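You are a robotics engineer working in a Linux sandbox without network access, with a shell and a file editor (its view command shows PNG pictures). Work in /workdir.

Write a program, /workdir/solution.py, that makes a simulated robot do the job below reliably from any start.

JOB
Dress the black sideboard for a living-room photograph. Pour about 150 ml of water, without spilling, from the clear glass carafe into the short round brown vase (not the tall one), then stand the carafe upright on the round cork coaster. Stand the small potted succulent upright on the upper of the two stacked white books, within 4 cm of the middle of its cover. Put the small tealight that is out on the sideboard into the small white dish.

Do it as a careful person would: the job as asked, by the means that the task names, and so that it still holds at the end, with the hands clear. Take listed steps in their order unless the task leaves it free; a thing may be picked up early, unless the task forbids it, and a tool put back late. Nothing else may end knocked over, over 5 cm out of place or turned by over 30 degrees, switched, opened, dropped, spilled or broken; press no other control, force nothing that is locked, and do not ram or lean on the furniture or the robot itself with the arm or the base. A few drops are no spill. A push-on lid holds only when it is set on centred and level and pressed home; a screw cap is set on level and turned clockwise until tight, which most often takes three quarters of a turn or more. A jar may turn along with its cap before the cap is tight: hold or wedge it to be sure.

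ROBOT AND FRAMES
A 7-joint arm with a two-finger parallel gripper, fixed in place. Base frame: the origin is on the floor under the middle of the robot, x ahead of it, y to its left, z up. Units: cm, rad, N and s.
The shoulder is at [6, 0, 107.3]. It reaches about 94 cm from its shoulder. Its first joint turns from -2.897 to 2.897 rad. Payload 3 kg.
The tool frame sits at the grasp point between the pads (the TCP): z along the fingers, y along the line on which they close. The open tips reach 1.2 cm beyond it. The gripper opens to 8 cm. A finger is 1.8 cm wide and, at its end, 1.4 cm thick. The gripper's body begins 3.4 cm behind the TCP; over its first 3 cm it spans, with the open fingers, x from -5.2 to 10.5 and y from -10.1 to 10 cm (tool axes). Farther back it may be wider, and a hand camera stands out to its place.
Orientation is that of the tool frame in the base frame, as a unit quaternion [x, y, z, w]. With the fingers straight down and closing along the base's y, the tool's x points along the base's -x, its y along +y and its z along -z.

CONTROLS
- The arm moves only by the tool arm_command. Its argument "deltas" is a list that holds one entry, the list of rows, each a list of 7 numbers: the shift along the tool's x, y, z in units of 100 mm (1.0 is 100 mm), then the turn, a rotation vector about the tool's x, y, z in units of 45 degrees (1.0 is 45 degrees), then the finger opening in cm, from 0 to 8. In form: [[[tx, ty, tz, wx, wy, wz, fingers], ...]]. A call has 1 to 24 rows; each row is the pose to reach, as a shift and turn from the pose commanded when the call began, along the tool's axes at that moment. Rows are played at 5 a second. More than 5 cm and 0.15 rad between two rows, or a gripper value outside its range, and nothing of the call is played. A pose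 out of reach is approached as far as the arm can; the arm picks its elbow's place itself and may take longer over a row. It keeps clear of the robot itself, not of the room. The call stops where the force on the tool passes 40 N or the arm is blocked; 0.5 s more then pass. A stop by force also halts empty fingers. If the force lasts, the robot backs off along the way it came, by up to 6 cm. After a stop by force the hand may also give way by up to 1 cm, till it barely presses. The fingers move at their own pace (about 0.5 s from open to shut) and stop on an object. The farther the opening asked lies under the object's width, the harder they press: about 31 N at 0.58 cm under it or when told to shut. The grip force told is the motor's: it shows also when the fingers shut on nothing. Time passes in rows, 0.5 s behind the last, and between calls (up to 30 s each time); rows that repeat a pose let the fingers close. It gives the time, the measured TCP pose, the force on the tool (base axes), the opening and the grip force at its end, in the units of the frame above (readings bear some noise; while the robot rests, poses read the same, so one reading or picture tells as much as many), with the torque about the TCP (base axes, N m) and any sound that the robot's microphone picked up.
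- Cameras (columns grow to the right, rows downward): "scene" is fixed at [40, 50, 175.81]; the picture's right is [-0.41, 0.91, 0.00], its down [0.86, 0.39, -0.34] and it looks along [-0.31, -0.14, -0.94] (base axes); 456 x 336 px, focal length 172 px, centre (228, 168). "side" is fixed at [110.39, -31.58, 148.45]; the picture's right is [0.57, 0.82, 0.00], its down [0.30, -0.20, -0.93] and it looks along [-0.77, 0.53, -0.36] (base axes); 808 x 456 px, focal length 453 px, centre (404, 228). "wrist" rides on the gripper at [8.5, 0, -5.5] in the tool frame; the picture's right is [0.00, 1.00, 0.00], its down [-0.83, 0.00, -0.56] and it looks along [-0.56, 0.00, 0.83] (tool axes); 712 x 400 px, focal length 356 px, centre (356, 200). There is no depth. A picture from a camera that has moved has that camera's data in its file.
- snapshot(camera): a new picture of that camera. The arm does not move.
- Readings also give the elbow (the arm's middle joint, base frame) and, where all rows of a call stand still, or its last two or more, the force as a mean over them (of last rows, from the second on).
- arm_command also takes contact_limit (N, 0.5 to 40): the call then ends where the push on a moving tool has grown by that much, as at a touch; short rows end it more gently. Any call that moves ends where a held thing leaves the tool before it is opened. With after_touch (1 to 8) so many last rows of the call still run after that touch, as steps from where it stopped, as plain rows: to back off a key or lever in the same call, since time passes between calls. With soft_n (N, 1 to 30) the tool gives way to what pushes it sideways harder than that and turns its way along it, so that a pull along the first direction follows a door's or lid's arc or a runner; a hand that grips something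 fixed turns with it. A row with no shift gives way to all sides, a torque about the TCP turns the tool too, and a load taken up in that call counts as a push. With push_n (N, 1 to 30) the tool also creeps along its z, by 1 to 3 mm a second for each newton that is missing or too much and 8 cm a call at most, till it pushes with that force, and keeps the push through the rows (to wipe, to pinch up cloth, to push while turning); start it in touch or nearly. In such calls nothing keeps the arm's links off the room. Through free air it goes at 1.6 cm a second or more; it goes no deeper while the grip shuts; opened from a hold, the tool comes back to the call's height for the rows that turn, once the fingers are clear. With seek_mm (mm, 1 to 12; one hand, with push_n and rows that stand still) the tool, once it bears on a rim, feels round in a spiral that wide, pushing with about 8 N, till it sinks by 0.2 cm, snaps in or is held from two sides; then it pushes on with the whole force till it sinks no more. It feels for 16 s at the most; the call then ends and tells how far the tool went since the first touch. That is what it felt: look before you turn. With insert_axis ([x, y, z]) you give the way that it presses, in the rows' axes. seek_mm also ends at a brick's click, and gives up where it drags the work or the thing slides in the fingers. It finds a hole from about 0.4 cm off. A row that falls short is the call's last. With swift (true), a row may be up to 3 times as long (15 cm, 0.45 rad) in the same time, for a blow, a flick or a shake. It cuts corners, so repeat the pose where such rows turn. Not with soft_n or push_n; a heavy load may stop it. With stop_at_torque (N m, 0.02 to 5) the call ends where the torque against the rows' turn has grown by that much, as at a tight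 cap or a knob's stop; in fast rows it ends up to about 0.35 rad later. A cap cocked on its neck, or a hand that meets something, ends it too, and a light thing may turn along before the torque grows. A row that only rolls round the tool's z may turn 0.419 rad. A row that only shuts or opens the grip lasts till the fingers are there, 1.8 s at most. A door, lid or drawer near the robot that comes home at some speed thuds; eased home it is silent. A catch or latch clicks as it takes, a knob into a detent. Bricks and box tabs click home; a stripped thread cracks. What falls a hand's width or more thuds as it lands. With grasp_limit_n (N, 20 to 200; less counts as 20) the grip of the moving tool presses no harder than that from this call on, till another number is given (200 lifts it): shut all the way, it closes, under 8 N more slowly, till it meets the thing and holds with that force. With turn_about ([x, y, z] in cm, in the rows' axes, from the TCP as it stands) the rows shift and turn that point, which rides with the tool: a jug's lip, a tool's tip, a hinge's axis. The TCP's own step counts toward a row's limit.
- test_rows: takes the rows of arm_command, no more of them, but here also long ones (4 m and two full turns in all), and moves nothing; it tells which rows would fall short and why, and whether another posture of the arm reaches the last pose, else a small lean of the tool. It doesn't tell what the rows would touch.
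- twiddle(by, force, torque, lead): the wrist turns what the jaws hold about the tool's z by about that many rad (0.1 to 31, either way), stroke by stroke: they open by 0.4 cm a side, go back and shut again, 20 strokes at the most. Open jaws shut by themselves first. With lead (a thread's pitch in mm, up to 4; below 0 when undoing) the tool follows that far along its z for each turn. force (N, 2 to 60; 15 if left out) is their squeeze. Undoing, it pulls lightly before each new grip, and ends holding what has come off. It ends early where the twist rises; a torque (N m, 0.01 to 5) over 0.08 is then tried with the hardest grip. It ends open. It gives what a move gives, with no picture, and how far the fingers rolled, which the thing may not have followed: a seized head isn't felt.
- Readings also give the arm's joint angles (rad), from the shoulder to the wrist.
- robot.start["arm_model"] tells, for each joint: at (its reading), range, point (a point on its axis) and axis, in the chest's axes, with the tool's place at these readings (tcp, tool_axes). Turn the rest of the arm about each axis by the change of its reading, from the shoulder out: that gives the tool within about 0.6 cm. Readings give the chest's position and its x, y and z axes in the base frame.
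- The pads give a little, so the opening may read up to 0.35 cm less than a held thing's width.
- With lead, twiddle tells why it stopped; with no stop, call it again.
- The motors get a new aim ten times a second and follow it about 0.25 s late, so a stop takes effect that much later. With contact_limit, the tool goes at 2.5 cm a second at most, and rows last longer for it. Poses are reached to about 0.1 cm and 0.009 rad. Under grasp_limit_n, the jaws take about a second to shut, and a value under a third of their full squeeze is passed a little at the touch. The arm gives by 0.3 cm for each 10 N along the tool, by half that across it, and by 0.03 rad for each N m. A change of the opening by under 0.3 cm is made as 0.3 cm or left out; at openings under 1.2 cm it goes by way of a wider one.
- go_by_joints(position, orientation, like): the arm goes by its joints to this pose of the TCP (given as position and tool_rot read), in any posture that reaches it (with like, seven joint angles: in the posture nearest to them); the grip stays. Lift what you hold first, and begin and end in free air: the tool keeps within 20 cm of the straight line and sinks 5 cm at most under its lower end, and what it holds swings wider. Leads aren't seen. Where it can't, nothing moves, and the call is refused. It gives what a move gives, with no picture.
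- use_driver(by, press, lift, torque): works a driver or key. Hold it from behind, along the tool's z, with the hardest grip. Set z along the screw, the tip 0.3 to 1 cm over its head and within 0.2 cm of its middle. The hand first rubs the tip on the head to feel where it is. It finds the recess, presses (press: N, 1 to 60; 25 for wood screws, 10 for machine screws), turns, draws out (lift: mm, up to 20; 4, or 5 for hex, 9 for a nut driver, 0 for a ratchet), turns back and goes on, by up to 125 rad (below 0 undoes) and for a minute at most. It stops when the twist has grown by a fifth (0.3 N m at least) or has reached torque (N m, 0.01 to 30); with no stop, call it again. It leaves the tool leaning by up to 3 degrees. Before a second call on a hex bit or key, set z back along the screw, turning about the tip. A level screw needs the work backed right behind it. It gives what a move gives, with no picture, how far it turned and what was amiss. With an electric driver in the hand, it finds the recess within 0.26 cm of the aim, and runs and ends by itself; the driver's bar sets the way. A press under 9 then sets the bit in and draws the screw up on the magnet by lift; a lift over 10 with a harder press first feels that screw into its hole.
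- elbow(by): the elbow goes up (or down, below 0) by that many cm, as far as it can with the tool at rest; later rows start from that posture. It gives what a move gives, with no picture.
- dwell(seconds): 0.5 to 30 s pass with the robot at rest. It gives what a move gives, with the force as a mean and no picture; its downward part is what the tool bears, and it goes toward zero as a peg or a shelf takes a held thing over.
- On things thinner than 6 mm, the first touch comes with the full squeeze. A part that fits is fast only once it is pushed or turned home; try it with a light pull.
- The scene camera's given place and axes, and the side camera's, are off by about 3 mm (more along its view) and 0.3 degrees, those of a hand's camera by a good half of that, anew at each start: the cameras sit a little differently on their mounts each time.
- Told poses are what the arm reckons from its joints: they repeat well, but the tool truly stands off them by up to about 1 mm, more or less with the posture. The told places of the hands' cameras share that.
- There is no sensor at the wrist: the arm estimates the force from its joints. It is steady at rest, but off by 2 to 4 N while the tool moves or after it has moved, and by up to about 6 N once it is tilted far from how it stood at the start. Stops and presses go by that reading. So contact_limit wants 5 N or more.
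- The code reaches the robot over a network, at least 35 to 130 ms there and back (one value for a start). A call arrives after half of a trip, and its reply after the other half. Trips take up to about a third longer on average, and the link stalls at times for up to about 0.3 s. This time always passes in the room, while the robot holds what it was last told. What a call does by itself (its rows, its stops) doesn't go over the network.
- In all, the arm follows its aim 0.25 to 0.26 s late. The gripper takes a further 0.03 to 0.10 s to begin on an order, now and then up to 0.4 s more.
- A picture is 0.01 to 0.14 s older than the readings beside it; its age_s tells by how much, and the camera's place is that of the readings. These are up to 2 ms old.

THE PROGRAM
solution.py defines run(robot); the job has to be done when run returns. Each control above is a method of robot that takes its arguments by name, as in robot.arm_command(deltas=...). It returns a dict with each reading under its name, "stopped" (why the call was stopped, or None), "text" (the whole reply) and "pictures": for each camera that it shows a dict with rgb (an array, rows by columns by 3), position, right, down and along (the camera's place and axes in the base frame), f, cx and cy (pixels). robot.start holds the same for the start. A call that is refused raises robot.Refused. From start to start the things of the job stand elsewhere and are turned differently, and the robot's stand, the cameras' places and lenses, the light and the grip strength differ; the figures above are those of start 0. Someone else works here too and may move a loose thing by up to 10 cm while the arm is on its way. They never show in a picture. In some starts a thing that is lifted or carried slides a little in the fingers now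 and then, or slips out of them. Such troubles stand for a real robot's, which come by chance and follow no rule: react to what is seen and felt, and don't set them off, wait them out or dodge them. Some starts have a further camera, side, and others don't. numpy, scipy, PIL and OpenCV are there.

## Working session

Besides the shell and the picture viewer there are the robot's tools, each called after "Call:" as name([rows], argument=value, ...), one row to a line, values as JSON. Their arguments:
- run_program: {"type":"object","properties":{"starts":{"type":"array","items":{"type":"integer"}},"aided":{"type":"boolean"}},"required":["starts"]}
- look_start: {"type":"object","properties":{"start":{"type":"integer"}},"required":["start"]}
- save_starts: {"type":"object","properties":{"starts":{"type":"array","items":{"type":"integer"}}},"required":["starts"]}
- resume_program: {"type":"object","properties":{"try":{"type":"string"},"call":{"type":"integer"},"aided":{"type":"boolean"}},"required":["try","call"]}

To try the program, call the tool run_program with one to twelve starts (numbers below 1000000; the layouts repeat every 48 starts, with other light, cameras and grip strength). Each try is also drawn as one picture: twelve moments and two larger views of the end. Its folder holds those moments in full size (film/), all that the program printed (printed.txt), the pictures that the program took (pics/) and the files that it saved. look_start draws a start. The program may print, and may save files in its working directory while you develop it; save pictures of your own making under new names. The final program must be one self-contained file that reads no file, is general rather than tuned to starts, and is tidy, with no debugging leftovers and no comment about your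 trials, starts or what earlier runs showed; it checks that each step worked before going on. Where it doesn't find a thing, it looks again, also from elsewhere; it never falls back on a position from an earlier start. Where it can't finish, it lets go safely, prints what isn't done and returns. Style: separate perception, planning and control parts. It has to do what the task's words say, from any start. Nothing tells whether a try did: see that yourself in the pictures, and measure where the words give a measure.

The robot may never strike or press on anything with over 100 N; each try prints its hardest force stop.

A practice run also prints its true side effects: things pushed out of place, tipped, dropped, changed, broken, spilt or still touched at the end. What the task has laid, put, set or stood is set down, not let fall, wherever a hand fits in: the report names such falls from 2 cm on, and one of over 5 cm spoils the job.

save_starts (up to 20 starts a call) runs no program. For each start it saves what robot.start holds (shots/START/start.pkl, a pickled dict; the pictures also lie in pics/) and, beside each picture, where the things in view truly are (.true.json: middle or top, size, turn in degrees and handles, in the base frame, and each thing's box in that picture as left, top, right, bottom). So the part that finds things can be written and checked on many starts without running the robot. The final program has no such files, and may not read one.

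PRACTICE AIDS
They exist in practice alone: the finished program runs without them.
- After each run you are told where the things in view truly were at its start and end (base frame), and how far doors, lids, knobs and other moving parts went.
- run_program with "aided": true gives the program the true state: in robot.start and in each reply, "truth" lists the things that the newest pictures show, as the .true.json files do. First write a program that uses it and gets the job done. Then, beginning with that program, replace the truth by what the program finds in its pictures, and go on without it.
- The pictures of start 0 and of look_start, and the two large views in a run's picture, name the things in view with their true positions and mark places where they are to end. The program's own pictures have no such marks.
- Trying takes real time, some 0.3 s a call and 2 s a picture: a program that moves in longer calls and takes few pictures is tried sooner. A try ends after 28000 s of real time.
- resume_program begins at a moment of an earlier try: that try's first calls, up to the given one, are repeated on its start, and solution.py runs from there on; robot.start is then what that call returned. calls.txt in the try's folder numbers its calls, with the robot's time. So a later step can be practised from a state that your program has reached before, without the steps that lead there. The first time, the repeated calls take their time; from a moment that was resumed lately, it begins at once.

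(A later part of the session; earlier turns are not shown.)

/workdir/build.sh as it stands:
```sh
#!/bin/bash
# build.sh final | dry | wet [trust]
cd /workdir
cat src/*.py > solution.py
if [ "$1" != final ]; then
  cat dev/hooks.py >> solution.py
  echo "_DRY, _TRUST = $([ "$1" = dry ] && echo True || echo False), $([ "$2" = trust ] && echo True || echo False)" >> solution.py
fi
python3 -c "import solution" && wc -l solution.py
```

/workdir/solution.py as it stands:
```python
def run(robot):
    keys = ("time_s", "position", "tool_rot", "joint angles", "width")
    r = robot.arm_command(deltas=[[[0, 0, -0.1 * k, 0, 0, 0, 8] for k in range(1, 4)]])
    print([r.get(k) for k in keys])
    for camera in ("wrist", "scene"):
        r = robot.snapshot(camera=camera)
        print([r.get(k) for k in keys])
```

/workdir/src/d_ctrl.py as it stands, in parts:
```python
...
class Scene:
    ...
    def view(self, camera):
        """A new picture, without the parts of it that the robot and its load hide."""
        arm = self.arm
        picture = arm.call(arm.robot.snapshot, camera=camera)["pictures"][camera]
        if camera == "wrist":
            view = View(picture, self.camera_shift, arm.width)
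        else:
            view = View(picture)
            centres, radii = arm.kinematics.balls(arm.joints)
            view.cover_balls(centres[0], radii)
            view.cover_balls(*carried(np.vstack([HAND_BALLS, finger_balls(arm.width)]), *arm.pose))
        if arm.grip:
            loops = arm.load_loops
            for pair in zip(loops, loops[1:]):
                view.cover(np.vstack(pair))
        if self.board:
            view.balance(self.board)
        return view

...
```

```bash
cd /workdir && sed -i 's/picture = arm.call(arm.robot.snapshot, camera=camera)\["pictures"\]\[camera\]/picture = arm.robot.snapshot(camera=camera)["pictures"][camera]/' src/d_ctrl.py && ./build.sh final && cp solution.py v/final_v5.py && diff v/final_v4.py solution.py; md5sum solution.py
```

```text
1780 solution.py
1274a1275
>         """Use a control, and check that the fingers still have their load."""
1277c1278
<         if self.grip and self.width < 0.5 * HELD_WIDTHS[self.grip.name][0]:
---
>         if self.grip and self.width < HELD_WIDTHS[self.grip.name][0] - 0.3:
673122d72327fe192ef7c3ae4b098eb2  solution.py
```

Call:
run_program(starts=[215,222,138])

```text
start 215: the program ran to its end; ended at 338 s after 353 calls; force stops 0; side effects: none; picture: runs/034_start215/film.png
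truly, at the start (base frame, cm): carafe middle [31.6, 32.2, 110.8], turned 31.0 degrees; round vase middle [5.2, 80.8, 106.7], turned -31.0 degrees; coaster middle [48.4, 53.5, 98.5], turned 135.0 degrees; succulent middle [52.8, 13.6, 103.4], turned -17.0 degrees; travel guide middle [21.5, 63.9, 102.7], turned -41.0 degrees; tealight middle [44.1, 36.4, 99.0], turned -174.0 degrees; trinket dish middle [58.4, 43.3, 99.4], turned 15.0 degrees
truly, at the end (base frame, cm): carafe middle [48.5, 53.4, 111.4], turned 94.0 degrees; round vase middle [5.2, 80.8, 106.7], turned -31.0 degrees; coaster middle [48.4, 53.5, 98.5], turned 135.0 degrees; succulent middle [21.5, 63.8, 109.4], turned 13.0 degrees; travel guide middle [21.5, 63.9, 102.7], turned -41.0 degrees; tealight middle [58.2, 43.0, 99.8], turned -179.0 degrees; trinket dish middle [58.4, 43.3, 99.4], turned 15.0 degrees
truly, parts that move: travel guide cover turns from 0 (shut) to 178 (open) degrees: -0 at the start, -0 to -0 on the way, -0 at the end; gardening book cover turns from 0 (shut) to 178 (open) degrees: -0 at the start, -0 to -0 on the way, -0 at the end; top drawer slides from 0 (shut) to 300 (open) mm: 0 at the start, 0 to 0 on the way, 0 at the end; radio volume knob turns from 0 (shut) to 270 (open) degrees: 0 at the start, 0 to 0 on the way, 0 at the end; radio tuning knob turns from 0 (shut) to 270 (open) degrees: 0 at the start, 0 to 0 on the way, 0 at the end
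Done, with about 146 ml poured.

start 222: the program ran to its end; ended at 323 s after 307 calls; force stops 0; side effects: none; picture: runs/034_start222/film.png
truly, at the start (base frame, cm): carafe middle [30.8, 26.7, 110.8], turned -165.0 degrees; round vase middle [5.1, 73.1, 106.7], turned 140.0 degrees; coaster middle [46.6, 49.1, 98.5], turned -162.0 degrees; succulent middle [42.6, 19.0, 103.4], turned 44.0 degrees; travel guide middle [19.8, 55.2, 102.7], turned -41.0 degrees; tealight middle [59.5, 7.1, 99.0], turned -162.0 degrees; trinket dish middle [53.0, 33.7, 99.4], turned -33.0 degrees
truly, at the end (base frame, cm): carafe middle [47.1, 49.0, 111.4], turned -88.0 degrees; round vase middle [5.1, 73.1, 106.7], turned 140.0 degrees; coaster middle [46.6, 49.1, 98.5], turned -162.0 degrees; succulent middle [20.0, 55.3, 109.4], turned 49.0 degrees; travel guide middle [19.8, 55.2, 102.7], turned -41.0 degrees; tealight middle [52.9, 33.7, 99.8], turned -151.0 degrees; trinket dish middle [53.0, 33.7, 99.4], turned -33.0 degrees
truly, parts that move: travel guide cover turns from 0 (shut) to 178 (open) degrees: -0 at the start, -0 to -0 on the way, -0 at the end; gardening book cover turns from 0 (shut) to 178 (open) degrees: -0 at the start, -0 to -0 on the way, -0 at the end; top drawer slides from 0 (shut) to 300 (open) mm: 0 at the start, 0 to 0 on the way, 0 at the end; radio volume knob turns from 0 (shut) to 270 (open) degrees: 0 at the start, 0 to 0 on the way, 0 at the end; radio tuning knob turns from 0 (shut) to 270 (open) degrees: 0 at the start, 0 to 0 on the way, 0 at the end
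Done, with about 149 ml poured.

start 138: the program ran to its end; ended at 317 s after 307 calls; force stops 0; side effects: none; picture: runs/034_start138/film.png
truly, at the start (base frame, cm): carafe middle [47.0, 21.3, 110.8], turned -142.0 degrees; round vase middle [19.5, 76.7, 106.7], turned -51.0 degrees; coaster middle [51.3, 37.7, 98.5], turned 45.0 degrees; succulent middle [53.9, 9.3, 103.4], turned -153.0 degrees; travel guide middle [24.4, 46.1, 102.7], turned -41.0 degrees; tealight middle [63.5, -5.4, 99.0], turned 139.0 degrees; trinket dish middle [68.2, 27.4, 99.4], turned 93.0 degrees
truly, at the end (base frame, cm): carafe middle [51.2, 37.4, 111.4], turned -105.0 degrees; round vase middle [19.5, 76.7, 106.7], turned -51.0 degrees; coaster middle [51.4, 37.8, 98.5], turned 45.0 degrees; succulent middle [23.5, 46.2, 109.4], turned -140.0 degrees; travel guide middle [24.4, 46.1, 102.7], turned -41.0 degrees; tealight middle [68.2, 27.3, 99.8], turned 178.0 degrees; trinket dish middle [68.3, 27.3, 99.4], turned 93.0 degrees
truly, parts that move: radio volume knob turns from 0 (shut) to 270 (open) degrees: 0 at the start, 0 to 0 on the way, 0 at the end; travel guide cover turns from 0 (shut) to 178 (open) degrees: -0 at the start, -0 to -0 on the way, -0 at the end; gardening book cover turns from 0 (shut) to 178 (open) degrees: -0 at the start, -0 to -0 on the way, -0 at the end; top drawer slides from 0 (shut) to 300 (open) mm: 0 at the start, 0 to 0 on the way, 0 at the end; radio tuning knob turns from 0 (shut) to 270 (open) degrees: 0 at the start, 0 to 0 on the way, 0 at the end
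Setback: the tealight is not where it was.
Setback: the tealight moved.
Done, with about 151 ml poured.
```

Call:
run_program(starts=[186,187,188,189,190,191,197,198,199,200,202,204])

```text
start 186: the program ran to its end; ended at 320 s after 293 calls; force stops 0; side effects: none; picture: runs/035_start186/film.png
truly, at the start (base frame, cm): carafe middle [47.0, 21.3, 110.8], turned -142.0 degrees; round vase middle [19.5, 76.7, 106.7], turned -51.0 degrees; coaster middle [51.3, 37.7, 98.5], turned 45.0 degrees; succulent middle [53.9, 9.3, 103.4], turned -153.0 degrees; travel guide middle [24.4, 46.1, 102.7], turned -41.0 degrees; tealight middle [63.5, -5.4, 99.0], turned 139.0 degrees; trinket dish middle [68.2, 27.4, 99.4], turned 93.0 degrees
truly, at the end (base frame, cm): carafe middle [51.4, 37.3, 111.4], turned -125.0 degrees; round vase middle [19.5, 76.7, 106.7], turned -51.0 degrees; coaster middle [51.4, 37.8, 98.5], turned 45.0 degrees; succulent middle [24.4, 46.1, 109.4], turned -140.0 degrees; travel guide middle [24.4, 46.1, 102.7], turned -41.0 degrees; tealight middle [68.1, 27.3, 99.8], turned 108.0 degrees; trinket dish middle [68.2, 27.4, 99.4], turned 93.0 degrees
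truly, parts that move: radio volume knob turns from 0 (shut) to 270 (open) degrees: 0 at the start, 0 to 0 on the way, 0 at the end; travel guide cover turns from 0 (shut) to 178 (open) degrees: -0 at the start, -0 to -0 on the way, -0 at the end; gardening book cover turns from 0 (shut) to 178 (open) degrees: -0 at the start, -0 to -0 on the way, -0 at the end; top drawer slides from 0 (shut) to 300 (open) mm: 0 at the start, 0 to 0 on the way, 0 at the end; radio tuning knob turns from 0 (shut) to 270 (open) degrees: 0 at the start, 0 to 0 on the way, 0 at the end
Done, with about 150 ml poured.

start 187: the program ran to its end; ended at 338 s after 329 calls; force stops 0; side effects: none; picture: runs/035_start187/film.png
truly, at the start (base frame, cm): carafe middle [42.8, 26.7, 110.8], turned -179.0 degrees; round vase middle [6.2, 64.6, 106.7], turned 151.0 degrees; coaster middle [54.8, 48.2, 98.5], turned -135.0 degrees; succulent middle [52.5, 14.0, 103.4], turned -33.0 degrees; travel guide middle [26.3, 51.2, 102.7], turned -41.0 degrees; tealight middle [78.9, -11.9, 99.0], turned 101.0 degrees; trinket dish middle [71.5, 26.7, 99.4], turned -87.0 degrees
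truly, at the end (base frame, cm): carafe middle [54.7, 48.3, 111.4], turned 153.0 degrees; round vase middle [6.2, 64.6, 106.7], turned 151.0 degrees; coaster middle [54.8, 48.1, 98.5], turned -136.0 degrees; succulent middle [26.2, 51.5, 109.4], turned 34.0 degrees; travel guide middle [26.3, 51.2, 102.7], turned -41.0 degrees; tealight middle [71.2, 26.6, 99.8], turned 63.0 degrees; trinket dish middle [71.5, 26.6, 99.4], turned -87.0 degrees
truly, parts that move: radio volume knob turns from 0 (shut) to 270 (open) degrees: 0 at the start, 0 to 0 on the way, 0 at the end; travel guide cover turns from 0 (shut) to 178 (open) degrees: -0 at the start, -0 to -0 on the way, -0 at the end; gardening book cover turns from 0 (shut) to 178 (open) degrees: -0 at the start, -0 to -0 on the way, -0 at the end; top drawer slides from 0 (shut) to 300 (open) mm: 0 at the start, 0 to 0 on the way, 0 at the end; radio tuning knob turns from 0 (shut) to 270 (open) degrees: 0 at the start, 0 to 0 on the way, 0 at the end
Setback: the tealight is not where it was.
Done, with about 150 ml poured.

start 188: the program ran to its end; ended at 366 s after 346 calls; force stops 0; side effects: none; picture: runs/035_start188/film.png
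truly, at the start (base frame, cm): carafe middle [31.4, 40.3, 110.8], turned -74.0 degrees; round vase middle [0.8, 83.2, 106.7], turned -60.0 degrees; coaster middle [42.0, 57.1, 98.5], turned -54.0 degrees; succulent middle [48.8, 28.0, 103.4], turned -167.0 degrees; travel guide middle [13.4, 62.8, 102.7], turned -41.0 degrees; tealight middle [55.0, 13.3, 99.0], turned 132.0 degrees; trinket dish middle [52.7, 46.0, 99.4], turned -51.0 degrees
truly, at the end (base frame, cm): carafe middle [42.1, 57.1, 111.4], turned -72.0 degrees; round vase middle [0.8, 83.2, 106.7], turned -60.0 degrees; coaster middle [42.0, 57.1, 98.5], turned -54.0 degrees; succulent middle [13.4, 62.9, 109.4], turned -131.0 degrees; travel guide middle [13.3, 62.8, 102.7], turned -41.0 degrees; tealight middle [52.6, 45.9, 99.8], turned 116.0 degrees; trinket dish middle [52.7, 46.0, 99.4], turned -51.0 degrees
truly, parts that move: travel guide cover turns from 0 (shut) to 178 (open) degrees: -0 at the start, -0 to -0 on the way, -0 at the end; gardening book cover turns from 0 (shut) to 178 (open) degrees: -0 at the start, -0 to -0 on the way, -0 at the end; radio volume knob turns from 0 (shut) to 270 (open) degrees: 0 at the start, 0 to 0 on the way, 0 at the end; radio tuning knob turns from 0 (shut) to 270 (open) degrees: 0 at the start, 0 to 0 on the way, 0 at the end; top drawer slides from 0 (shut) to 300 (open) mm: 0 at the start, 0 to 0 on the way, 0 at the end
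Done, with about 152 ml poured.

start 189: the program ran to its end; ended at 321 s after 350 calls; force stops 0; side effects: none; picture: runs/035_start189/film.png
truly, at the start (base frame, cm): carafe middle [52.5, 29.7, 110.8], turned 175.0 degrees; round vase middle [20.6, 72.1, 106.7], turned -156.0 degrees; coaster middle [66.7, 44.3, 98.5], turned 29.0 degrees; succulent middle [71.2, -2.9, 103.4], turned 136.0 degrees; travel guide middle [33.6, 51.0, 102.7], turned -41.0 degrees; tealight middle [73.0, 8.9, 99.0], turned 111.0 degrees; trinket dish middle [77.1, 29.8, 99.4], turned -68.0 degrees
truly, at the end (base frame, cm): carafe middle [66.7, 44.0, 111.4], turned -156.0 degrees; round vase middle [20.6, 72.1, 106.7], turned -156.0 degrees; coaster middle [66.7, 44.3, 98.5], turned 29.0 degrees; succulent middle [33.6, 51.2, 109.4], turned -160.0 degrees; travel guide middle [33.6, 51.0, 102.7], turned -41.0 degrees; tealight middle [77.1, 29.7, 99.8], turned 156.0 degrees; trinket dish middle [77.1, 29.8, 99.4], turned -68.0 degrees
truly, parts that move: radio volume knob turns from 0 (shut) to 270 (open) degrees: 0 at the start, 0 to 0 on the way, 0 at the end; radio tuning knob turns from 0 (shut) to 270 (open) degrees: 0 at the start, 0 to 0 on the way, 0 at the end; travel guide cover turns from 0 (shut) to 178 (open) degrees: -0 at the start, -0 to -0 on the way, -0 at the end; gardening book cover turns from 0 (shut) to 178 (open) degrees: -0 at the start, -0 to -0 on the way, -0 at the end; top drawer slides from 0 (shut) to 300 (open) mm: 0 at the start, 0 to 0 on the way, 0 at the end
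Done, with about 151 ml poured.

start 190: the program ran to its end; ended at 302 s after 290 calls; force stops 0; side effects: none; picture: runs/035_start190/film.png
truly, at the start (base frame, cm): carafe middle [35.8, 34.8, 110.8], turned -163.0 degrees; round vase middle [5.7, 86.3, 106.7], turned 45.0 degrees; coaster middle [50.9, 58.0, 98.5], turned 45.0 degrees; succulent middle [45.4, 20.6, 103.4], turned 55.0 degrees; travel guide middle [24.0, 66.3, 102.7], turned -41.0 degrees; tealight middle [61.2, 24.6, 99.0], turned -99.0 degrees; trinket dish middle [61.2, 46.4, 99.4], turned 18.0 degrees
truly, at the end (base frame, cm): carafe middle [50.3, 57.9, 111.4], turned -144.0 degrees; round vase middle [5.7, 86.3, 106.7], turned 45.0 degrees; coaster middle [50.9, 58.0, 98.5], turned 45.0 degrees; succulent middle [23.9, 66.5, 109.4], turned 42.0 degrees; travel guide middle [24.0, 66.4, 102.7], turned -41.0 degrees; tealight middle [60.7, 46.5, 99.8], turned -9.0 degrees; trinket dish middle [61.0, 46.4, 99.4], turned 17.0 degrees
truly, parts that move: radio volume knob turns from 0 (shut) to 270 (open) degrees: 0 at the start, 0 to 0 on the way, 0 at the end; radio tuning knob turns from 0 (shut) to 270 (open) degrees: 0 at the start, 0 to 0 on the way, 0 at the end; travel guide cover turns from 0 (shut) to 178 (open) degrees: -0 at the start, -0 to -0 on the way, -0 at the end; gardening book cover turns from 0 (shut) to 178 (open) degrees: -0 at the start, -0 to -0 on the way, -0 at the end; top drawer slides from 0 (shut) to 300 (open) mm: 0 at the start, 0 to 0 on the way, 0 at the end
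Done, with about 151 ml poured.

start 191: the program ran to its end; ended at 370 s after 365 calls; force stops 0; side effects: none; picture: runs/035_start191/film.png
truly, at the start (base frame, cm): carafe middle [33.0, 34.4, 110.8], turned 21.0 degrees; round vase middle [-2.1, 77.6, 106.7], turned -28.0 degrees; coaster middle [43.2, 53.0, 98.5], turned 45.0 degrees; succulent middle [42.0, 19.5, 103.4], turned 180.0 degrees; travel guide middle [16.2, 61.3, 102.7], turned -41.0 degrees; tealight middle [48.9, 30.8, 99.0], turned 76.0 degrees; trinket dish middle [56.3, 43.5, 99.4], turned -10.0 degrees; travel guide cover middle [16.5, 61.6, 104.0], turned to -0.0 degrees (shut 0.0, open 178.0)
truly, at the end (base frame, cm): carafe middle [43.4, 53.4, 111.4], turned -19.0 degrees; round vase middle [-2.1, 77.6, 106.7], turned -28.0 degrees; coaster middle [43.2, 52.9, 98.5], turned 45.0 degrees; succulent middle [16.2, 61.5, 109.4], turned -129.0 degrees; travel guide middle [16.2, 61.3, 102.7], turned -41.0 degrees; tealight middle [56.2, 43.3, 99.8], turned 111.0 degrees; trinket dish middle [56.3, 43.5, 99.4], turned -10.0 degrees
truly, parts that move: travel guide cover turns from 0 (shut) to 178 (open) degrees: -0 at the start, -0 to -0 on the way, -0 at the end; gardening book cover turns from 0 (shut) to 178 (open) degrees: -0 at the start, -0 to -0 on the way, -0 at the end; top drawer slides from 0 (shut) to 300 (open) mm: 0 at the start, 0 to 0 on the way, 0 at the end; radio volume knob turns from 0 (shut) to 270 (open) degrees: 0 at the start, 0 to 0 on the way, 0 at the end; radio tuning knob turns from 0 (shut) to 270 (open) degrees: 0 at the start, 0 to 0 on the way, 0 at the end
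Setback: the succulent is not where it was.
Done, with about 150 ml poured.

start 197: the program ran to its end; ended at 332 s after 311 calls; force stops 0; side effects: none; picture: runs/035_start197/film.png
truly, at the start (base frame, cm): carafe middle [39.0, 48.9, 110.8], turned -148.0 degrees; round vase middle [7.1, 82.4, 106.7], turned -57.0 degrees; coaster middle [41.6, 29.5, 98.5], turned -48.0 degrees; succulent middle [60.1, 27.9, 103.4], turned -44.0 degrees; travel guide middle [17.2, 60.4, 102.7], turned -41.0 degrees; tealight middle [62.6, 6.9, 99.0], turned -48.0 degrees; trinket dish middle [55.9, 43.3, 99.4], turned -176.0 degrees
truly, at the end (base frame, cm): carafe middle [41.8, 29.2, 111.4], turned -171.0 degrees; round vase middle [7.1, 82.4, 106.7], turned -57.0 degrees; coaster middle [41.6, 29.5, 98.5], turned -48.0 degrees; succulent middle [17.1, 60.4, 109.4], turned 38.0 degrees; travel guide middle [17.2, 60.4, 102.7], turned -41.0 degrees; tealight middle [55.9, 43.4, 99.8], turned -75.0 degrees; trinket dish middle [55.9, 43.3, 99.4], turned -176.0 degrees
truly, parts that move: travel guide cover turns from 0 (shut) to 178 (open) degrees: -0 at the start, -0 to -0 on the way, -0 at the end; gardening book cover turns from 0 (shut) to 178 (open) degrees: -0 at the start, -0 to -0 on the way, -0 at the end; top drawer slides from 0 (shut) to 300 (open) mm: 0 at the start, 0 to 0 on the way, 0 at the end; radio volume knob turns from 0 (shut) to 270 (open) degrees: 0 at the start, 0 to 0 on the way, 0 at the end; radio tuning knob turns from 0 (shut) to 270 (open) degrees: 0 at the start, 0 to 0 on the way, 0 at the end
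Done, with about 150 ml poured.

start 198: the program ran to its end; ended at 323 s after 312 calls; force stops 0; side effects: none; picture: runs/035_start198/film.png
truly, at the start (base frame, cm): carafe middle [45.3, 3.2, 110.8], turned -102.0 degrees; round vase middle [53.8, 59.4, 106.7], turned -104.0 degrees; coaster middle [63.6, 10.2, 98.5], turned 94.0 degrees; succulent middle [45.7, -11.1, 103.4], turned -21.0 degrees; travel guide middle [58.7, 35.0, 102.7], turned -86.0 degrees; tealight middle [53.6, -25.0, 99.0], turned -149.0 degrees; trinket dish middle [71.8, -4.9, 99.4], turned 118.0 degrees
truly, at the end (base frame, cm): carafe middle [64.6, 11.0, 111.4], turned -58.0 degrees; round vase middle [59.4, 56.8, 106.7], turned -106.0 degrees; coaster middle [63.5, 10.1, 98.5], turned 94.0 degrees; succulent middle [58.6, 35.1, 109.4], turned -17.0 degrees; travel guide middle [58.7, 35.0, 102.7], turned -86.0 degrees; tealight middle [71.7, -4.9, 99.8], turned -126.0 degrees; trinket dish middle [71.8, -4.9, 99.4], turned 118.0 degrees
truly, parts that move: travel guide cover turns from 0 (shut) to 178 (open) degrees: -0 at the start, -0 to -0 on the way, -0 at the end; gardening book cover turns from 0 (shut) to 178 (open) degrees: -0 at the start, -0 to -0 on the way, -0 at the end; top drawer slides from 0 (shut) to 300 (open) mm: 0 at the start, 0 to 0 on the way, 0 at the end; radio volume knob turns from 0 (shut) to 270 (open) degrees: 0 at the start, 0 to 0 on the way, 0 at the end; radio tuning knob turns from 0 (shut) to 270 (open) degrees: 0 at the start, 0 to 0 on the way, 0 at the end
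Setback: the vase is not where it was.
Done, with about 146 ml poured.

start 199: the program ran to its end; ended at 317 s after 296 calls; force stops 0; side effects: none; picture: runs/035_start199/film.png
truly, at the start (base frame, cm): carafe middle [34.6, 32.6, 110.8], turned 151.0 degrees; round vase middle [13.7, 76.1, 106.7], turned -43.0 degrees; coaster middle [47.9, 44.1, 98.5], turned 61.0 degrees; succulent middle [46.5, 19.2, 103.4], turned 81.0 degrees; travel guide middle [23.2, 54.4, 102.7], turned -41.0 degrees; tealight middle [67.0, 1.8, 99.0], turned 132.0 degrees; trinket dish middle [60.1, 28.8, 99.4], turned -162.0 degrees
truly, at the end (base frame, cm): carafe middle [48.0, 44.1, 111.4], turned -151.0 degrees; round vase middle [13.7, 76.1, 106.7], turned -43.0 degrees; coaster middle [47.9, 44.1, 98.5], turned 61.0 degrees; succulent middle [23.4, 54.3, 109.4], turned 97.0 degrees; travel guide middle [23.2, 54.4, 102.7], turned -41.0 degrees; tealight middle [60.1, 28.7, 99.8], turned 159.0 degrees; trinket dish middle [60.1, 28.9, 99.4], turned -162.0 degrees
truly, parts that move: travel guide cover turns from 0 (shut) to 178 (open) degrees: -0 at the start, -0 to -0 on the way, -0 at the end; gardening book cover turns from 0 (shut) to 178 (open) degrees: -0 at the start, -0 to -0 on the way, -0 at the end; top drawer slides from 0 (shut) to 300 (open) mm: 0 at the start, 0 to 0 on the way, 0 at the end; radio volume knob turns from 0 (shut) to 270 (open) degrees: 0 at the start, 0 to 0 on the way, 0 at the end; radio tuning knob turns from 0 (shut) to 270 (open) degrees: 0 at the start, 0 to 0 on the way, 0 at the end
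Done, with about 149 ml poured.

start 200: the program ran to its end; ended at 328 s after 304 calls; force stops 0; side effects: none; picture: runs/035_start200/film.png
truly, at the start (base frame, cm): carafe middle [30.9, 39.1, 110.8], turned 58.0 degrees; round vase middle [9.8, 91.1, 106.7], turned -145.0 degrees; coaster middle [45.7, 55.1, 98.5], turned -17.0 degrees; succulent middle [46.7, 35.1, 103.4], turned -24.0 degrees; travel guide middle [17.9, 67.4, 102.7], turned -41.0 degrees; tealight middle [44.6, 18.9, 99.0], turned -109.0 degrees; trinket dish middle [56.1, 25.5, 99.4], turned 135.0 degrees
truly, at the end (base frame, cm): carafe middle [45.8, 54.7, 111.4], turned 66.0 degrees; round vase middle [9.8, 91.1, 106.7], turned -145.0 degrees; coaster middle [45.7, 55.1, 98.5], turned -17.0 degrees; succulent middle [18.0, 67.9, 109.4], turned -30.0 degrees; travel guide middle [17.9, 67.4, 102.7], turned -41.0 degrees; tealight middle [56.0, 25.6, 99.8], turned -122.0 degrees; trinket dish middle [56.1, 25.5, 99.4], turned 135.0 degrees
truly, parts that move: travel guide cover turns from 0 (shut) to 178 (open) degrees: -0 at the start, -0 to -0 on the way, -0 at the end; gardening book cover turns from 0 (shut) to 178 (open) degrees: -0 at the start, -0 to -0 on the way, -0 at the end; top drawer slides from 0 (shut) to 300 (open) mm: 0 at the start, 0 to 0 on the way, 0 at the end; radio volume knob turns from 0 (shut) to 270 (open) degrees: 0 at the start, 0 to 0 on the way, 0 at the end; radio tuning knob turns from 0 (shut) to 270 (open) degrees: 0 at the start, 0 to 0 on the way, 0 at the end
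Done, with about 151 ml poured.

start 202: the program ran to its end; ended at 344 s after 338 calls; force stops 0; side effects: none; picture: runs/035_start202/film.png
truly, at the start (base frame, cm): carafe middle [32.0, 38.7, 110.8], turned 19.0 degrees; round vase middle [5.0, 90.4, 106.7], turned -143.0 degrees; coaster middle [44.0, 58.1, 98.5], turned 56.0 degrees; succulent middle [53.1, 26.2, 103.4], turned -36.0 degrees; travel guide middle [20.3, 69.7, 102.7], turned -41.0 degrees; tealight middle [65.5, 44.2, 99.0], turned 113.0 degrees; trinket dish middle [52.0, 47.7, 99.4], turned -135.0 degrees
truly, at the end (base frame, cm): carafe middle [43.8, 57.9, 111.4], turned 10.0 degrees; round vase middle [5.0, 90.4, 106.7], turned -143.0 degrees; coaster middle [44.0, 58.1, 98.5], turned 56.0 degrees; succulent middle [20.4, 69.5, 109.4], turned -2.0 degrees; travel guide middle [20.3, 69.7, 102.7], turned -41.0 degrees; tealight middle [52.0, 47.7, 99.8], turned -178.0 degrees; trinket dish middle [52.0, 47.7, 99.4], turned -135.0 degrees
truly, parts that move: radio volume knob turns from 0 (shut) to 270 (open) degrees: 0 at the start, 0 to 0 on the way, 0 at the end; radio tuning knob turns from 0 (shut) to 270 (open) degrees: 0 at the start, 0 to 0 on the way, 0 at the end; travel guide cover turns from 0 (shut) to 178 (open) degrees: -0 at the start, -0 to -0 on the way, -0 at the end; gardening book cover turns from 0 (shut) to 178 (open) degrees: -0 at the start, -0 to -0 on the way, -0 at the end; top drawer slides from 0 (shut) to 300 (open) mm: 0 at the start, 0 to 0 on the way, 0 at the end
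Done, with about 152 ml poured.

start 204: the program ran to its end; ended at 313 s after 313 calls; force stops 0; side effects: none; picture: runs/035_start204/film.png
truly, at the start (base frame, cm): carafe middle [45.0, 10.2, 110.8], turned 0.0 degrees; round vase middle [52.0, 59.0, 106.7], turned -19.0 degrees; coaster middle [63.0, 10.2, 98.5], turned 0.0 degrees; succulent middle [51.4, -6.1, 103.4], turned 176.0 degrees; travel guide middle [49.9, 35.2, 102.7], turned -86.0 degrees; tealight middle [36.9, -27.4, 99.0], turned 176.0 degrees; trinket dish middle [69.3, -7.8, 99.4], turned -36.0 degrees
truly, at the end (base frame, cm): carafe middle [63.2, 10.2, 111.4], turned 56.0 degrees; round vase middle [52.0, 59.0, 106.7], turned -19.0 degrees; coaster middle [63.0, 10.2, 98.5], turned 0.0 degrees; succulent middle [49.6, 34.8, 109.4], turned -137.0 degrees; travel guide middle [49.9, 35.2, 102.7], turned -86.0 degrees; tealight middle [69.1, -7.7, 99.8], turned 90.0 degrees; trinket dish middle [69.3, -7.8, 99.4], turned -36.0 degrees
truly, parts that move: travel guide cover turns from 0 (shut) to 178 (open) degrees: -0 at the start, -0 to -0 on the way, -0 at the end; gardening book cover turns from 0 (shut) to 178 (open) degrees: -0 at the start, -0 to -0 on the way, -0 at the end; top drawer slides from 0 (shut) to 300 (open) mm: 0 at the start, 0 to 0 on the way, 0 at the end; radio volume knob turns from 0 (shut) to 270 (open) degrees: 0 at the start, 0 to 0 on the way, 0 at the end; radio tuning knob turns from 0 (shut) to 270 (open) degrees: 0 at the start, 0 to 0 on the way, 0 at the end
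Done, with about 149 ml poured.
```

```bash
cd /workdir && export OMP_NUM_THREADS=1 OPENBLAS_NUM_THREADS=1 && for a in t215:31.6,32.2,48.5,53.4 t222:30.8,26.7,47.1,49.0 t138:47.0,21.3,51.2,37.4 t186:47.0,21.3,51.4,37.3 t187:42.8,26.7,54.7,48.3 t188:31.4,40.3,42.1,57.1 t189:52.5,29.7,66.7,44.0 t190:35.8,34.8,50.3,57.9 t191:33.0,34.4,43.4,53.4 t197:39.0,48.9,41.8,29.2 t198:45.3,3.2,64.6,11.0 t199:34.6,32.6,48.0,44.1 t200:30.9,39.1,45.8,54.7 t202:32.0,38.7,43.8,57.9 t204:45.0,10.2,63.2,10.2; do echo $a; done | xargs -P 4 -n 1 python3 lv2.py | sort
python3 - <<'E'
from PIL import Image, ImageDraw
import glob
fs=sorted(glob.glob('runs/035_start198/pics/*_scene.png'))[:20]
im=Image.new('RGB',(5*342,4*252))
for i,f in enumerate(fs):
    p=Image.open(f).convert('RGB').resize((342,252)); ImageDraw.Draw(p).text((4,4),f[-13:-4],fill=(255,0,0)); im.paste(p,(i%5*342,i//5*252))
im.save('/tmp/m198.png')
E
```

```text
034_start138 band 3.87 (3) -> 2.19 (6) drop 1.69 = 146 ml | top drop 1.85 = 160 ml
034_start215 band 4.14 (2) -> 1.95 (8) drop 2.19 = 190 ml | top drop 1.89 = 164 ml
034_start222 band 4.69 (3) -> 2.90 (6) drop 1.79 = 155 ml | top drop 1.51 = 131 ml
035_start186 band 3.68 (3) -> 2.04 (7) drop 1.64 = 142 ml | top drop 1.52 = 132 ml
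035_start187 band 3.54 (4) -> 1.98 (6) drop 1.56 = 135 ml | top drop 1.37 = 118 ml
035_start188 band 3.45 (7) -> 1.71 (6) drop 1.74 = 151 ml | top drop 1.49 = 129 ml
035_start189 band 3.67 (5) -> 1.99 (4) drop 1.68 = 145 ml | top drop 1.61 = 140 ml
035_start190 band 3.94 (6) -> 2.32 (10) drop 1.62 = 140 ml | top drop 1.69 = 147 ml
035_start191 band 3.96 (4) -> 2.22 (6) drop 1.74 = 150 ml | top drop 1.60 = 139 ml
035_start197 band 4.17 (5) -> 2.43 (1) drop 1.74 = 150 ml | top drop 1.59 = 138 ml
035_start198 band 4.14 (3) -> 2.43 (7) drop 1.71 = 148 ml | top drop 1.74 = 151 ml
035_start199 band 4.78 (2) -> 2.82 (9) drop 1.96 = 170 ml | top drop 1.58 = 137 ml
035_start200 band 4.52 (5) -> 2.69 (7) drop 1.83 = 158 ml | top drop 1.58 = 137 ml
035_start202 band 4.31 (4) -> 2.58 (11) drop 1.73 = 149 ml | top drop 1.55 = 134 ml
035_start204 band 4.46 (5) -> 2.53 (8) drop 1.93 = 167 ml | top drop 1.98 = 172 ml
```

View /workdir/runs/035_start198/film.png

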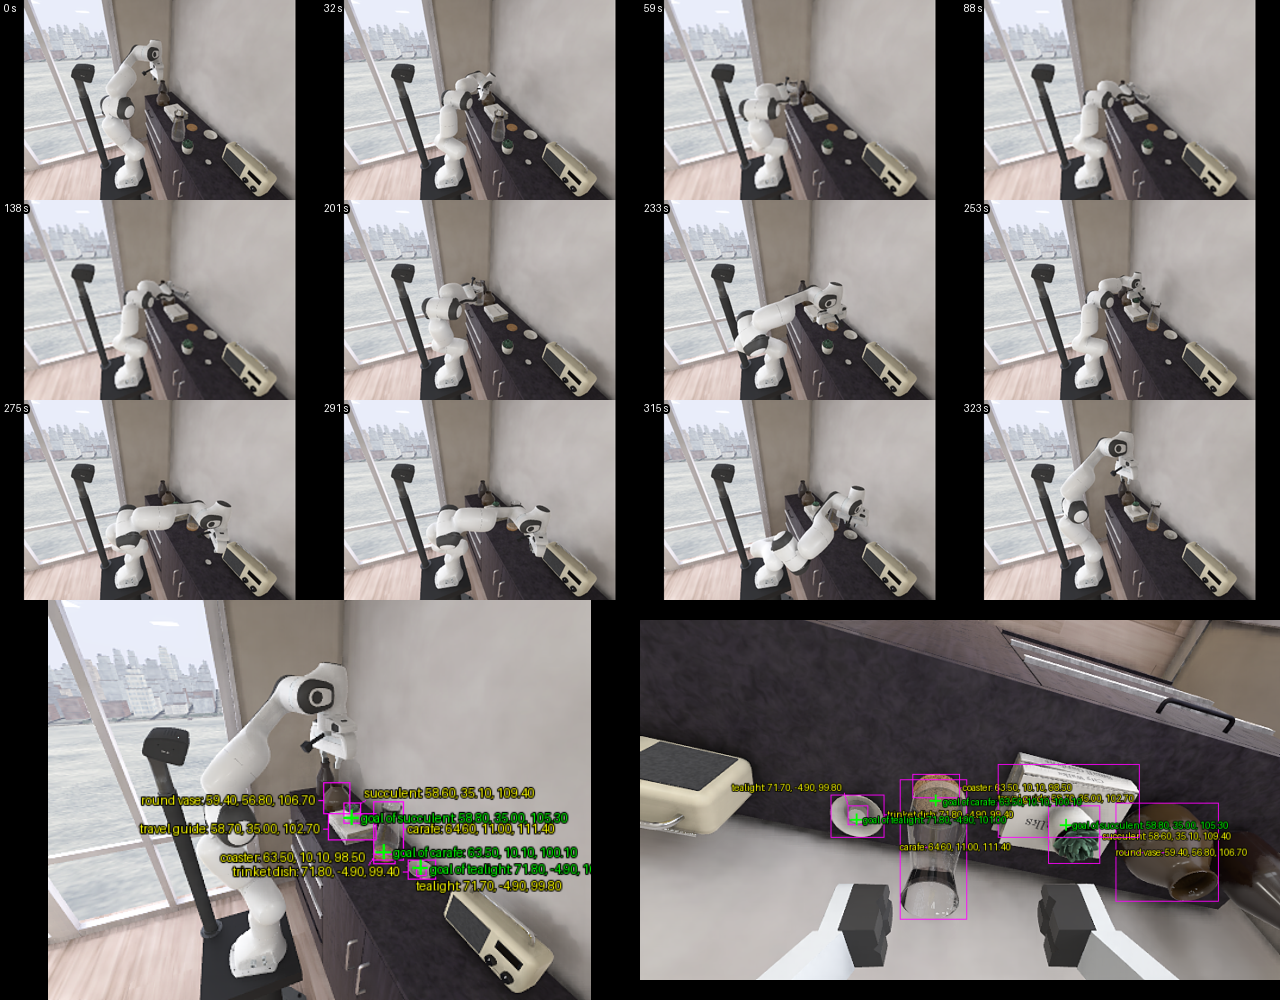

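View /tmp/m198.png

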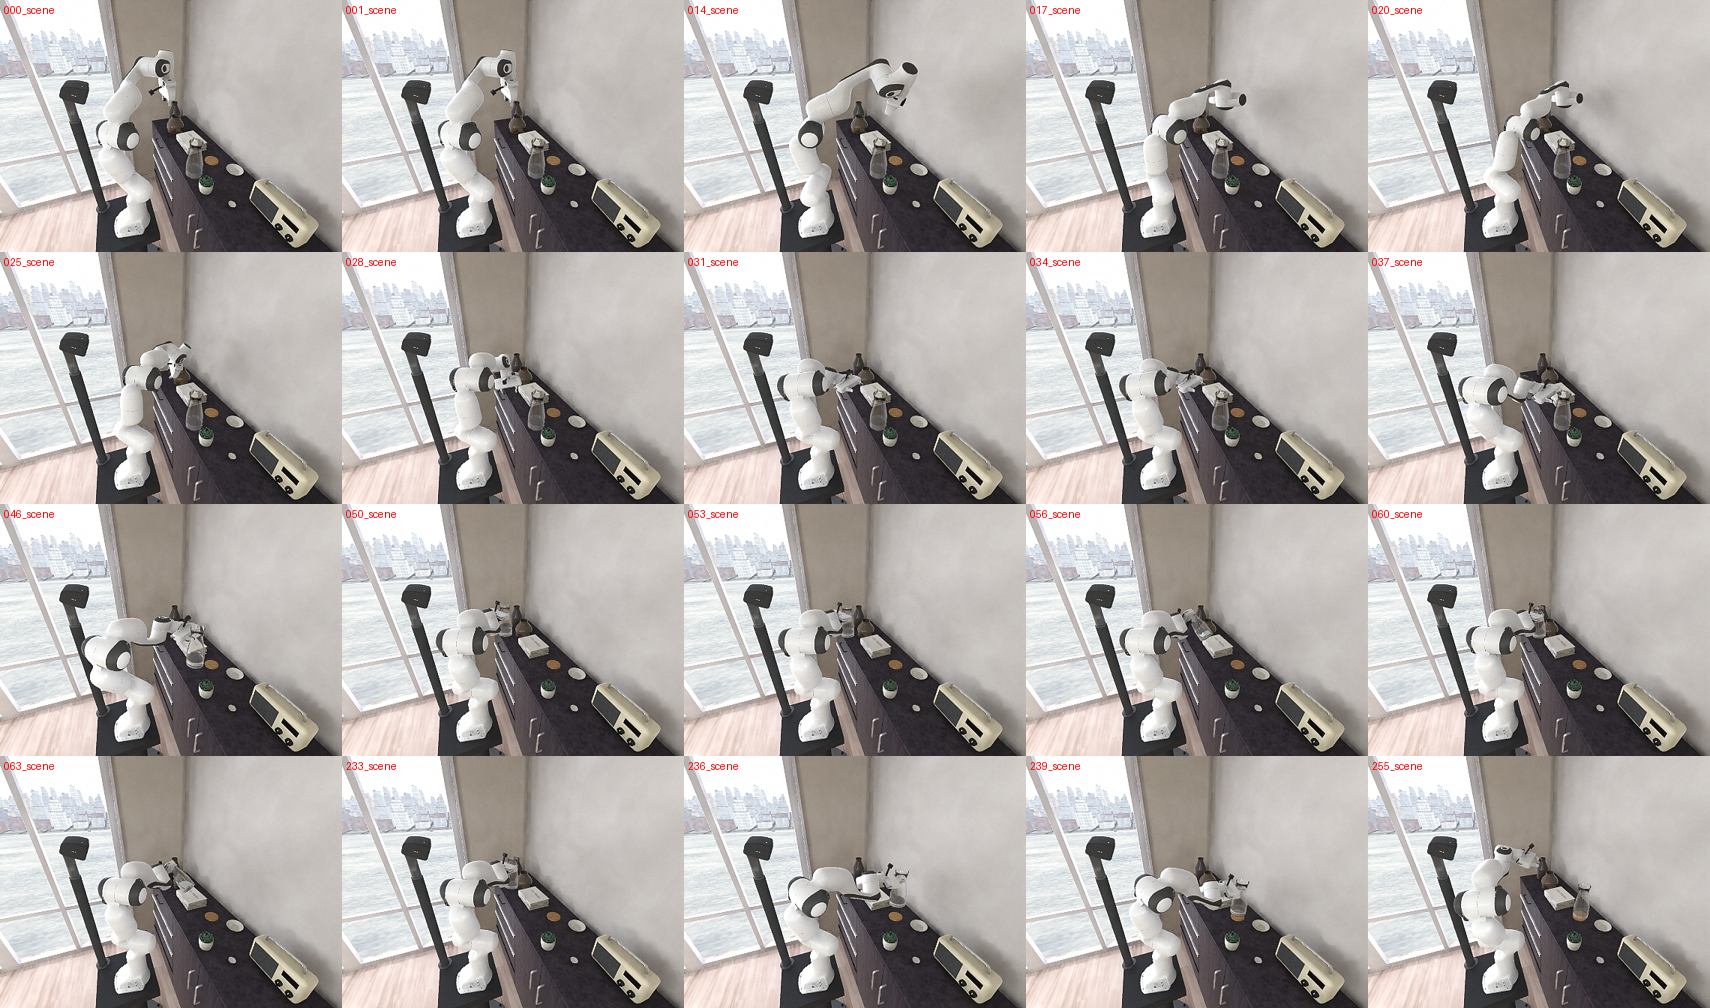

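```bash
cd /workdir && export OMP_NUM_THREADS=1 OPENBLAS_NUM_THREADS=1 && V=1 python3 lv2b.py t215:31.6,32.2,48.5,53.4 t187:42.8,26.7,54.7,48.3; grep -n -A75 "^class PourGauge" src/*.py | cut -d- -f3- | cut -c1-125
```

```text
  000_wrist.png 0 el66 d57 q0.60 top 3.74 (0.30) bottom -0.49 (0.90) band 4.24
  003_wrist.png 0 el62 d62 q0.59 top 3.94 (0.38) bottom 0.02 (1.05) band 3.92
  005_wrist.png 0 el69 d59 q0.51 top 3.73 (0.17) bottom -0.62 (0.81) band 4.35
  048_wrist.png 0 el40 d44 q0.47 top 4.48 (0.16) bottom 0.69 (1.40) band 3.79
  051_wrist.png 0 el50 d39 q0.60 top 4.54 (0.58) bottom 0.40 (4.95) band 4.14
  054_wrist.png 0 el50 d39 q0.60 top 4.56 (0.58) bottom 0.42 (4.85) band 4.14
  299_wrist.png 1 el57 d43 q0.59 top 2.39 (0.36) bottom 0.52 (0.49) band 1.87
  302_wrist.png 1 el69 d62 q0.62 top 2.19 (0.18) bottom -0.05 (0.18) band 2.24
  304_wrist.png 1 el69 d62 q0.61 top 2.00 (0.17) bottom -0.11 (0.21) band 2.11
  340_wrist.png 1 el32 d37 q0.49 top 2.73 (0.42) bottom 0.74 (1.59) band 2.00
  343_wrist.png 1 el32 d37 q0.51 top 2.72 (0.38) bottom 0.74 (1.47) band 1.98
  367_wrist.png 1 el35 d42 q0.49 top 2.66 (0.35) bottom 0.73 (0.98) band 1.93
  369_wrist.png 1 el35 d42 q0.48 top 2.68 (0.35) bottom 0.74 (0.95) band 1.94
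  371_wrist.png 1 el46 d67 q0.53 top 2.53 (0.37) bottom 0.68 (0.56) band 1.85
  374_wrist.png 1 el48 d72 q0.56 top 2.53 (0.42) bottom 0.60 (0.59) band 1.93
  376_wrist.png 1 el48 d72 q0.55 top 2.55 (0.44) bottom 0.61 (0.62) band 1.94
034_start215 band 4.13 (4) -> 1.95 (8) drop 2.18 = 189 ml | top drop 1.77 = 153 ml
  000_wrist.png 0 el65 d61 q0.58 top 3.86 (0.39) bottom -0.19 (1.46) band 4.05
  005_wrist.png 0 el65 d61 q0.55 top 3.54 (0.38) bottom -0.22 (1.50) band 3.77
  008_wrist.png 0 el60 d63 q0.61 top 4.11 (0.38) bottom 0.57 (1.94) band 3.54
  045_wrist.png 0 el57 d52 q0.69 top 3.82 (0.37) bottom 0.18 (1.40) band 3.64
  048_wrist.png 0 el50 d40 q0.66 top 3.90 (0.33) bottom 0.36 (3.14) band 3.54
  051_wrist.png 0 el50 d40 q0.67 top 3.94 (0.31) bottom 0.43 (2.70) band 3.51
  260_wrist.png 1 el54 d61 q0.59 top 2.45 (0.49) bottom 0.53 (0.76) band 1.92
  262_wrist.png 1 el54 d61 q0.59 top 2.44 (0.46) bottom 0.49 (0.65) band 1.94
  284_wrist.png 1 el31 d41 q0.49 top 2.81 (0.48) bottom 0.72 (2.82) band 2.09
  294_wrist.png 1 el48 d55 q0.55 top 2.56 (0.49) bottom 0.53 (1.43) band 2.03
  296_wrist.png 1 el48 d55 q0.55 top 2.56 (0.50) bottom 0.53 (1.46) band 2.03
  350_wrist.png 1 el48 d73 q0.53 top 2.63 (0.51) bottom 0.66 (1.03) band 1.97
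  352_wrist.png 1 el48 d73 q0.52 top 2.72 (0.50) bottom 0.76 (0.91) band 1.96
035_start187 band 3.54 (4) -> 2.03 (7) drop 1.52 = 132 ml | top drop 1.26 = 109 ml
src/b_perc.py:428:class PourGauge:
    """Estimates the water poured, by weighting many guesses.

    The arm's force reading has a bias that drifts and that changes with each move, so it shows only the flow while
    the arm rests. The camera tells when the flow sets in, and a model of the flow over the lip bridges the moves.
    """
    COUNT = 40000
    RATE = 0.3   # the flow over the lip, as a share of the excess per second
    NOISE = 1.5  # typical change of the reading from one weighing to the next, in ml

    def __init__(self, time, degrees, random):
        self.time, self.degrees, self.random = time, degrees, random
        self.excess = random.uniform(-950, 0, self.COUNT)  # ml above what the tilted carafe can hold
        self.size = random.normal(1, 0.03, self.COUNT)
        self.rate = self.RATE * random.lognormal(0, 0.1, self.COUNT)
        self.total, self.misfit = np.zeros((2, self.COUNT))
        self.force, self.samples = np.zeros(3), 0

    @property
    def per_degree(self):
        """How many ml less the carafe holds if it is tilted one degree farther."""
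        return 30.0 - 1.3 * (self.degrees - 87)

    def outflow(self, seconds):
        return np.maximum(self.excess, 0) * (1 - np.exp(-self.rate * seconds))

    def advance(self, time):
        out = self.outflow(max(time - self.time, 0))
        self.time, self.total, self.excess = time, self.total + out, self.excess - out
        return out

    def weights(self, sharpness=1.0):
        weights = np.exp(sharpness * (self.misfit.min() - self.misfit))
        return weights / weights.sum()

    def weighed(self, time, newtons):
        """Take in a force reading. Water changes it only upward, so a sideways change tells of a jump in the bias."""
        out, force = self.advance(time), np.asarray(newtons) / 0.00981
        if self.samples:
            change = force - self.force
            noise = max(self.NOISE, 0.4 * np.linalg.norm(change[:2]))
            self.misfit += 2 * np.log1p(((change[2] - out) / noise) ** 2 / 3)
        self.force, self.samples = force, self.samples + 1

    def watched(self, running):
        """Take in whether the camera shows a stream; it may be wrong either way."""
        chance = np.interp(self.excess, [-3, 3], [0.03, 0.88])
        self.misfit -= np.log(chance if running else 1 - chance)

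    def tilted(self, time, degrees):
        """Take in a move. Some unlikely guesses are kept, since what looked like a flow may prove to be drift."""
        self.advance(time)
        pick = self.random.choice(self.COUNT, self.COUNT, p=self.weights(0.5))
        self.size, self.rate, self.total = self.size[pick], self.rate[pick], self.total[pick]
        sag = np.minimum(1.5 * self.random.standard_t(2, self.COUNT), 20)  # the carafe may give in the fingers
        self.excess = self.excess[pick] + (degrees - self.degrees) * self.per_degree * self.size + sag
        self.misfit, self.degrees, self.samples = 0.5 * self.misfit[pick], degrees, 0

    def poured(self, seconds_ahead=0.0):
        """Millilitres poured by now, or by some time later if the tilt stays."""
        return self.weights() @ (self.total + self.outflow(seconds_ahead))

    def settled(self):
        """Whether the flow has surely died down since the last move."""
        return self.samples > 2 and self.weights() @ (self.excess > 4) < 0.02
```

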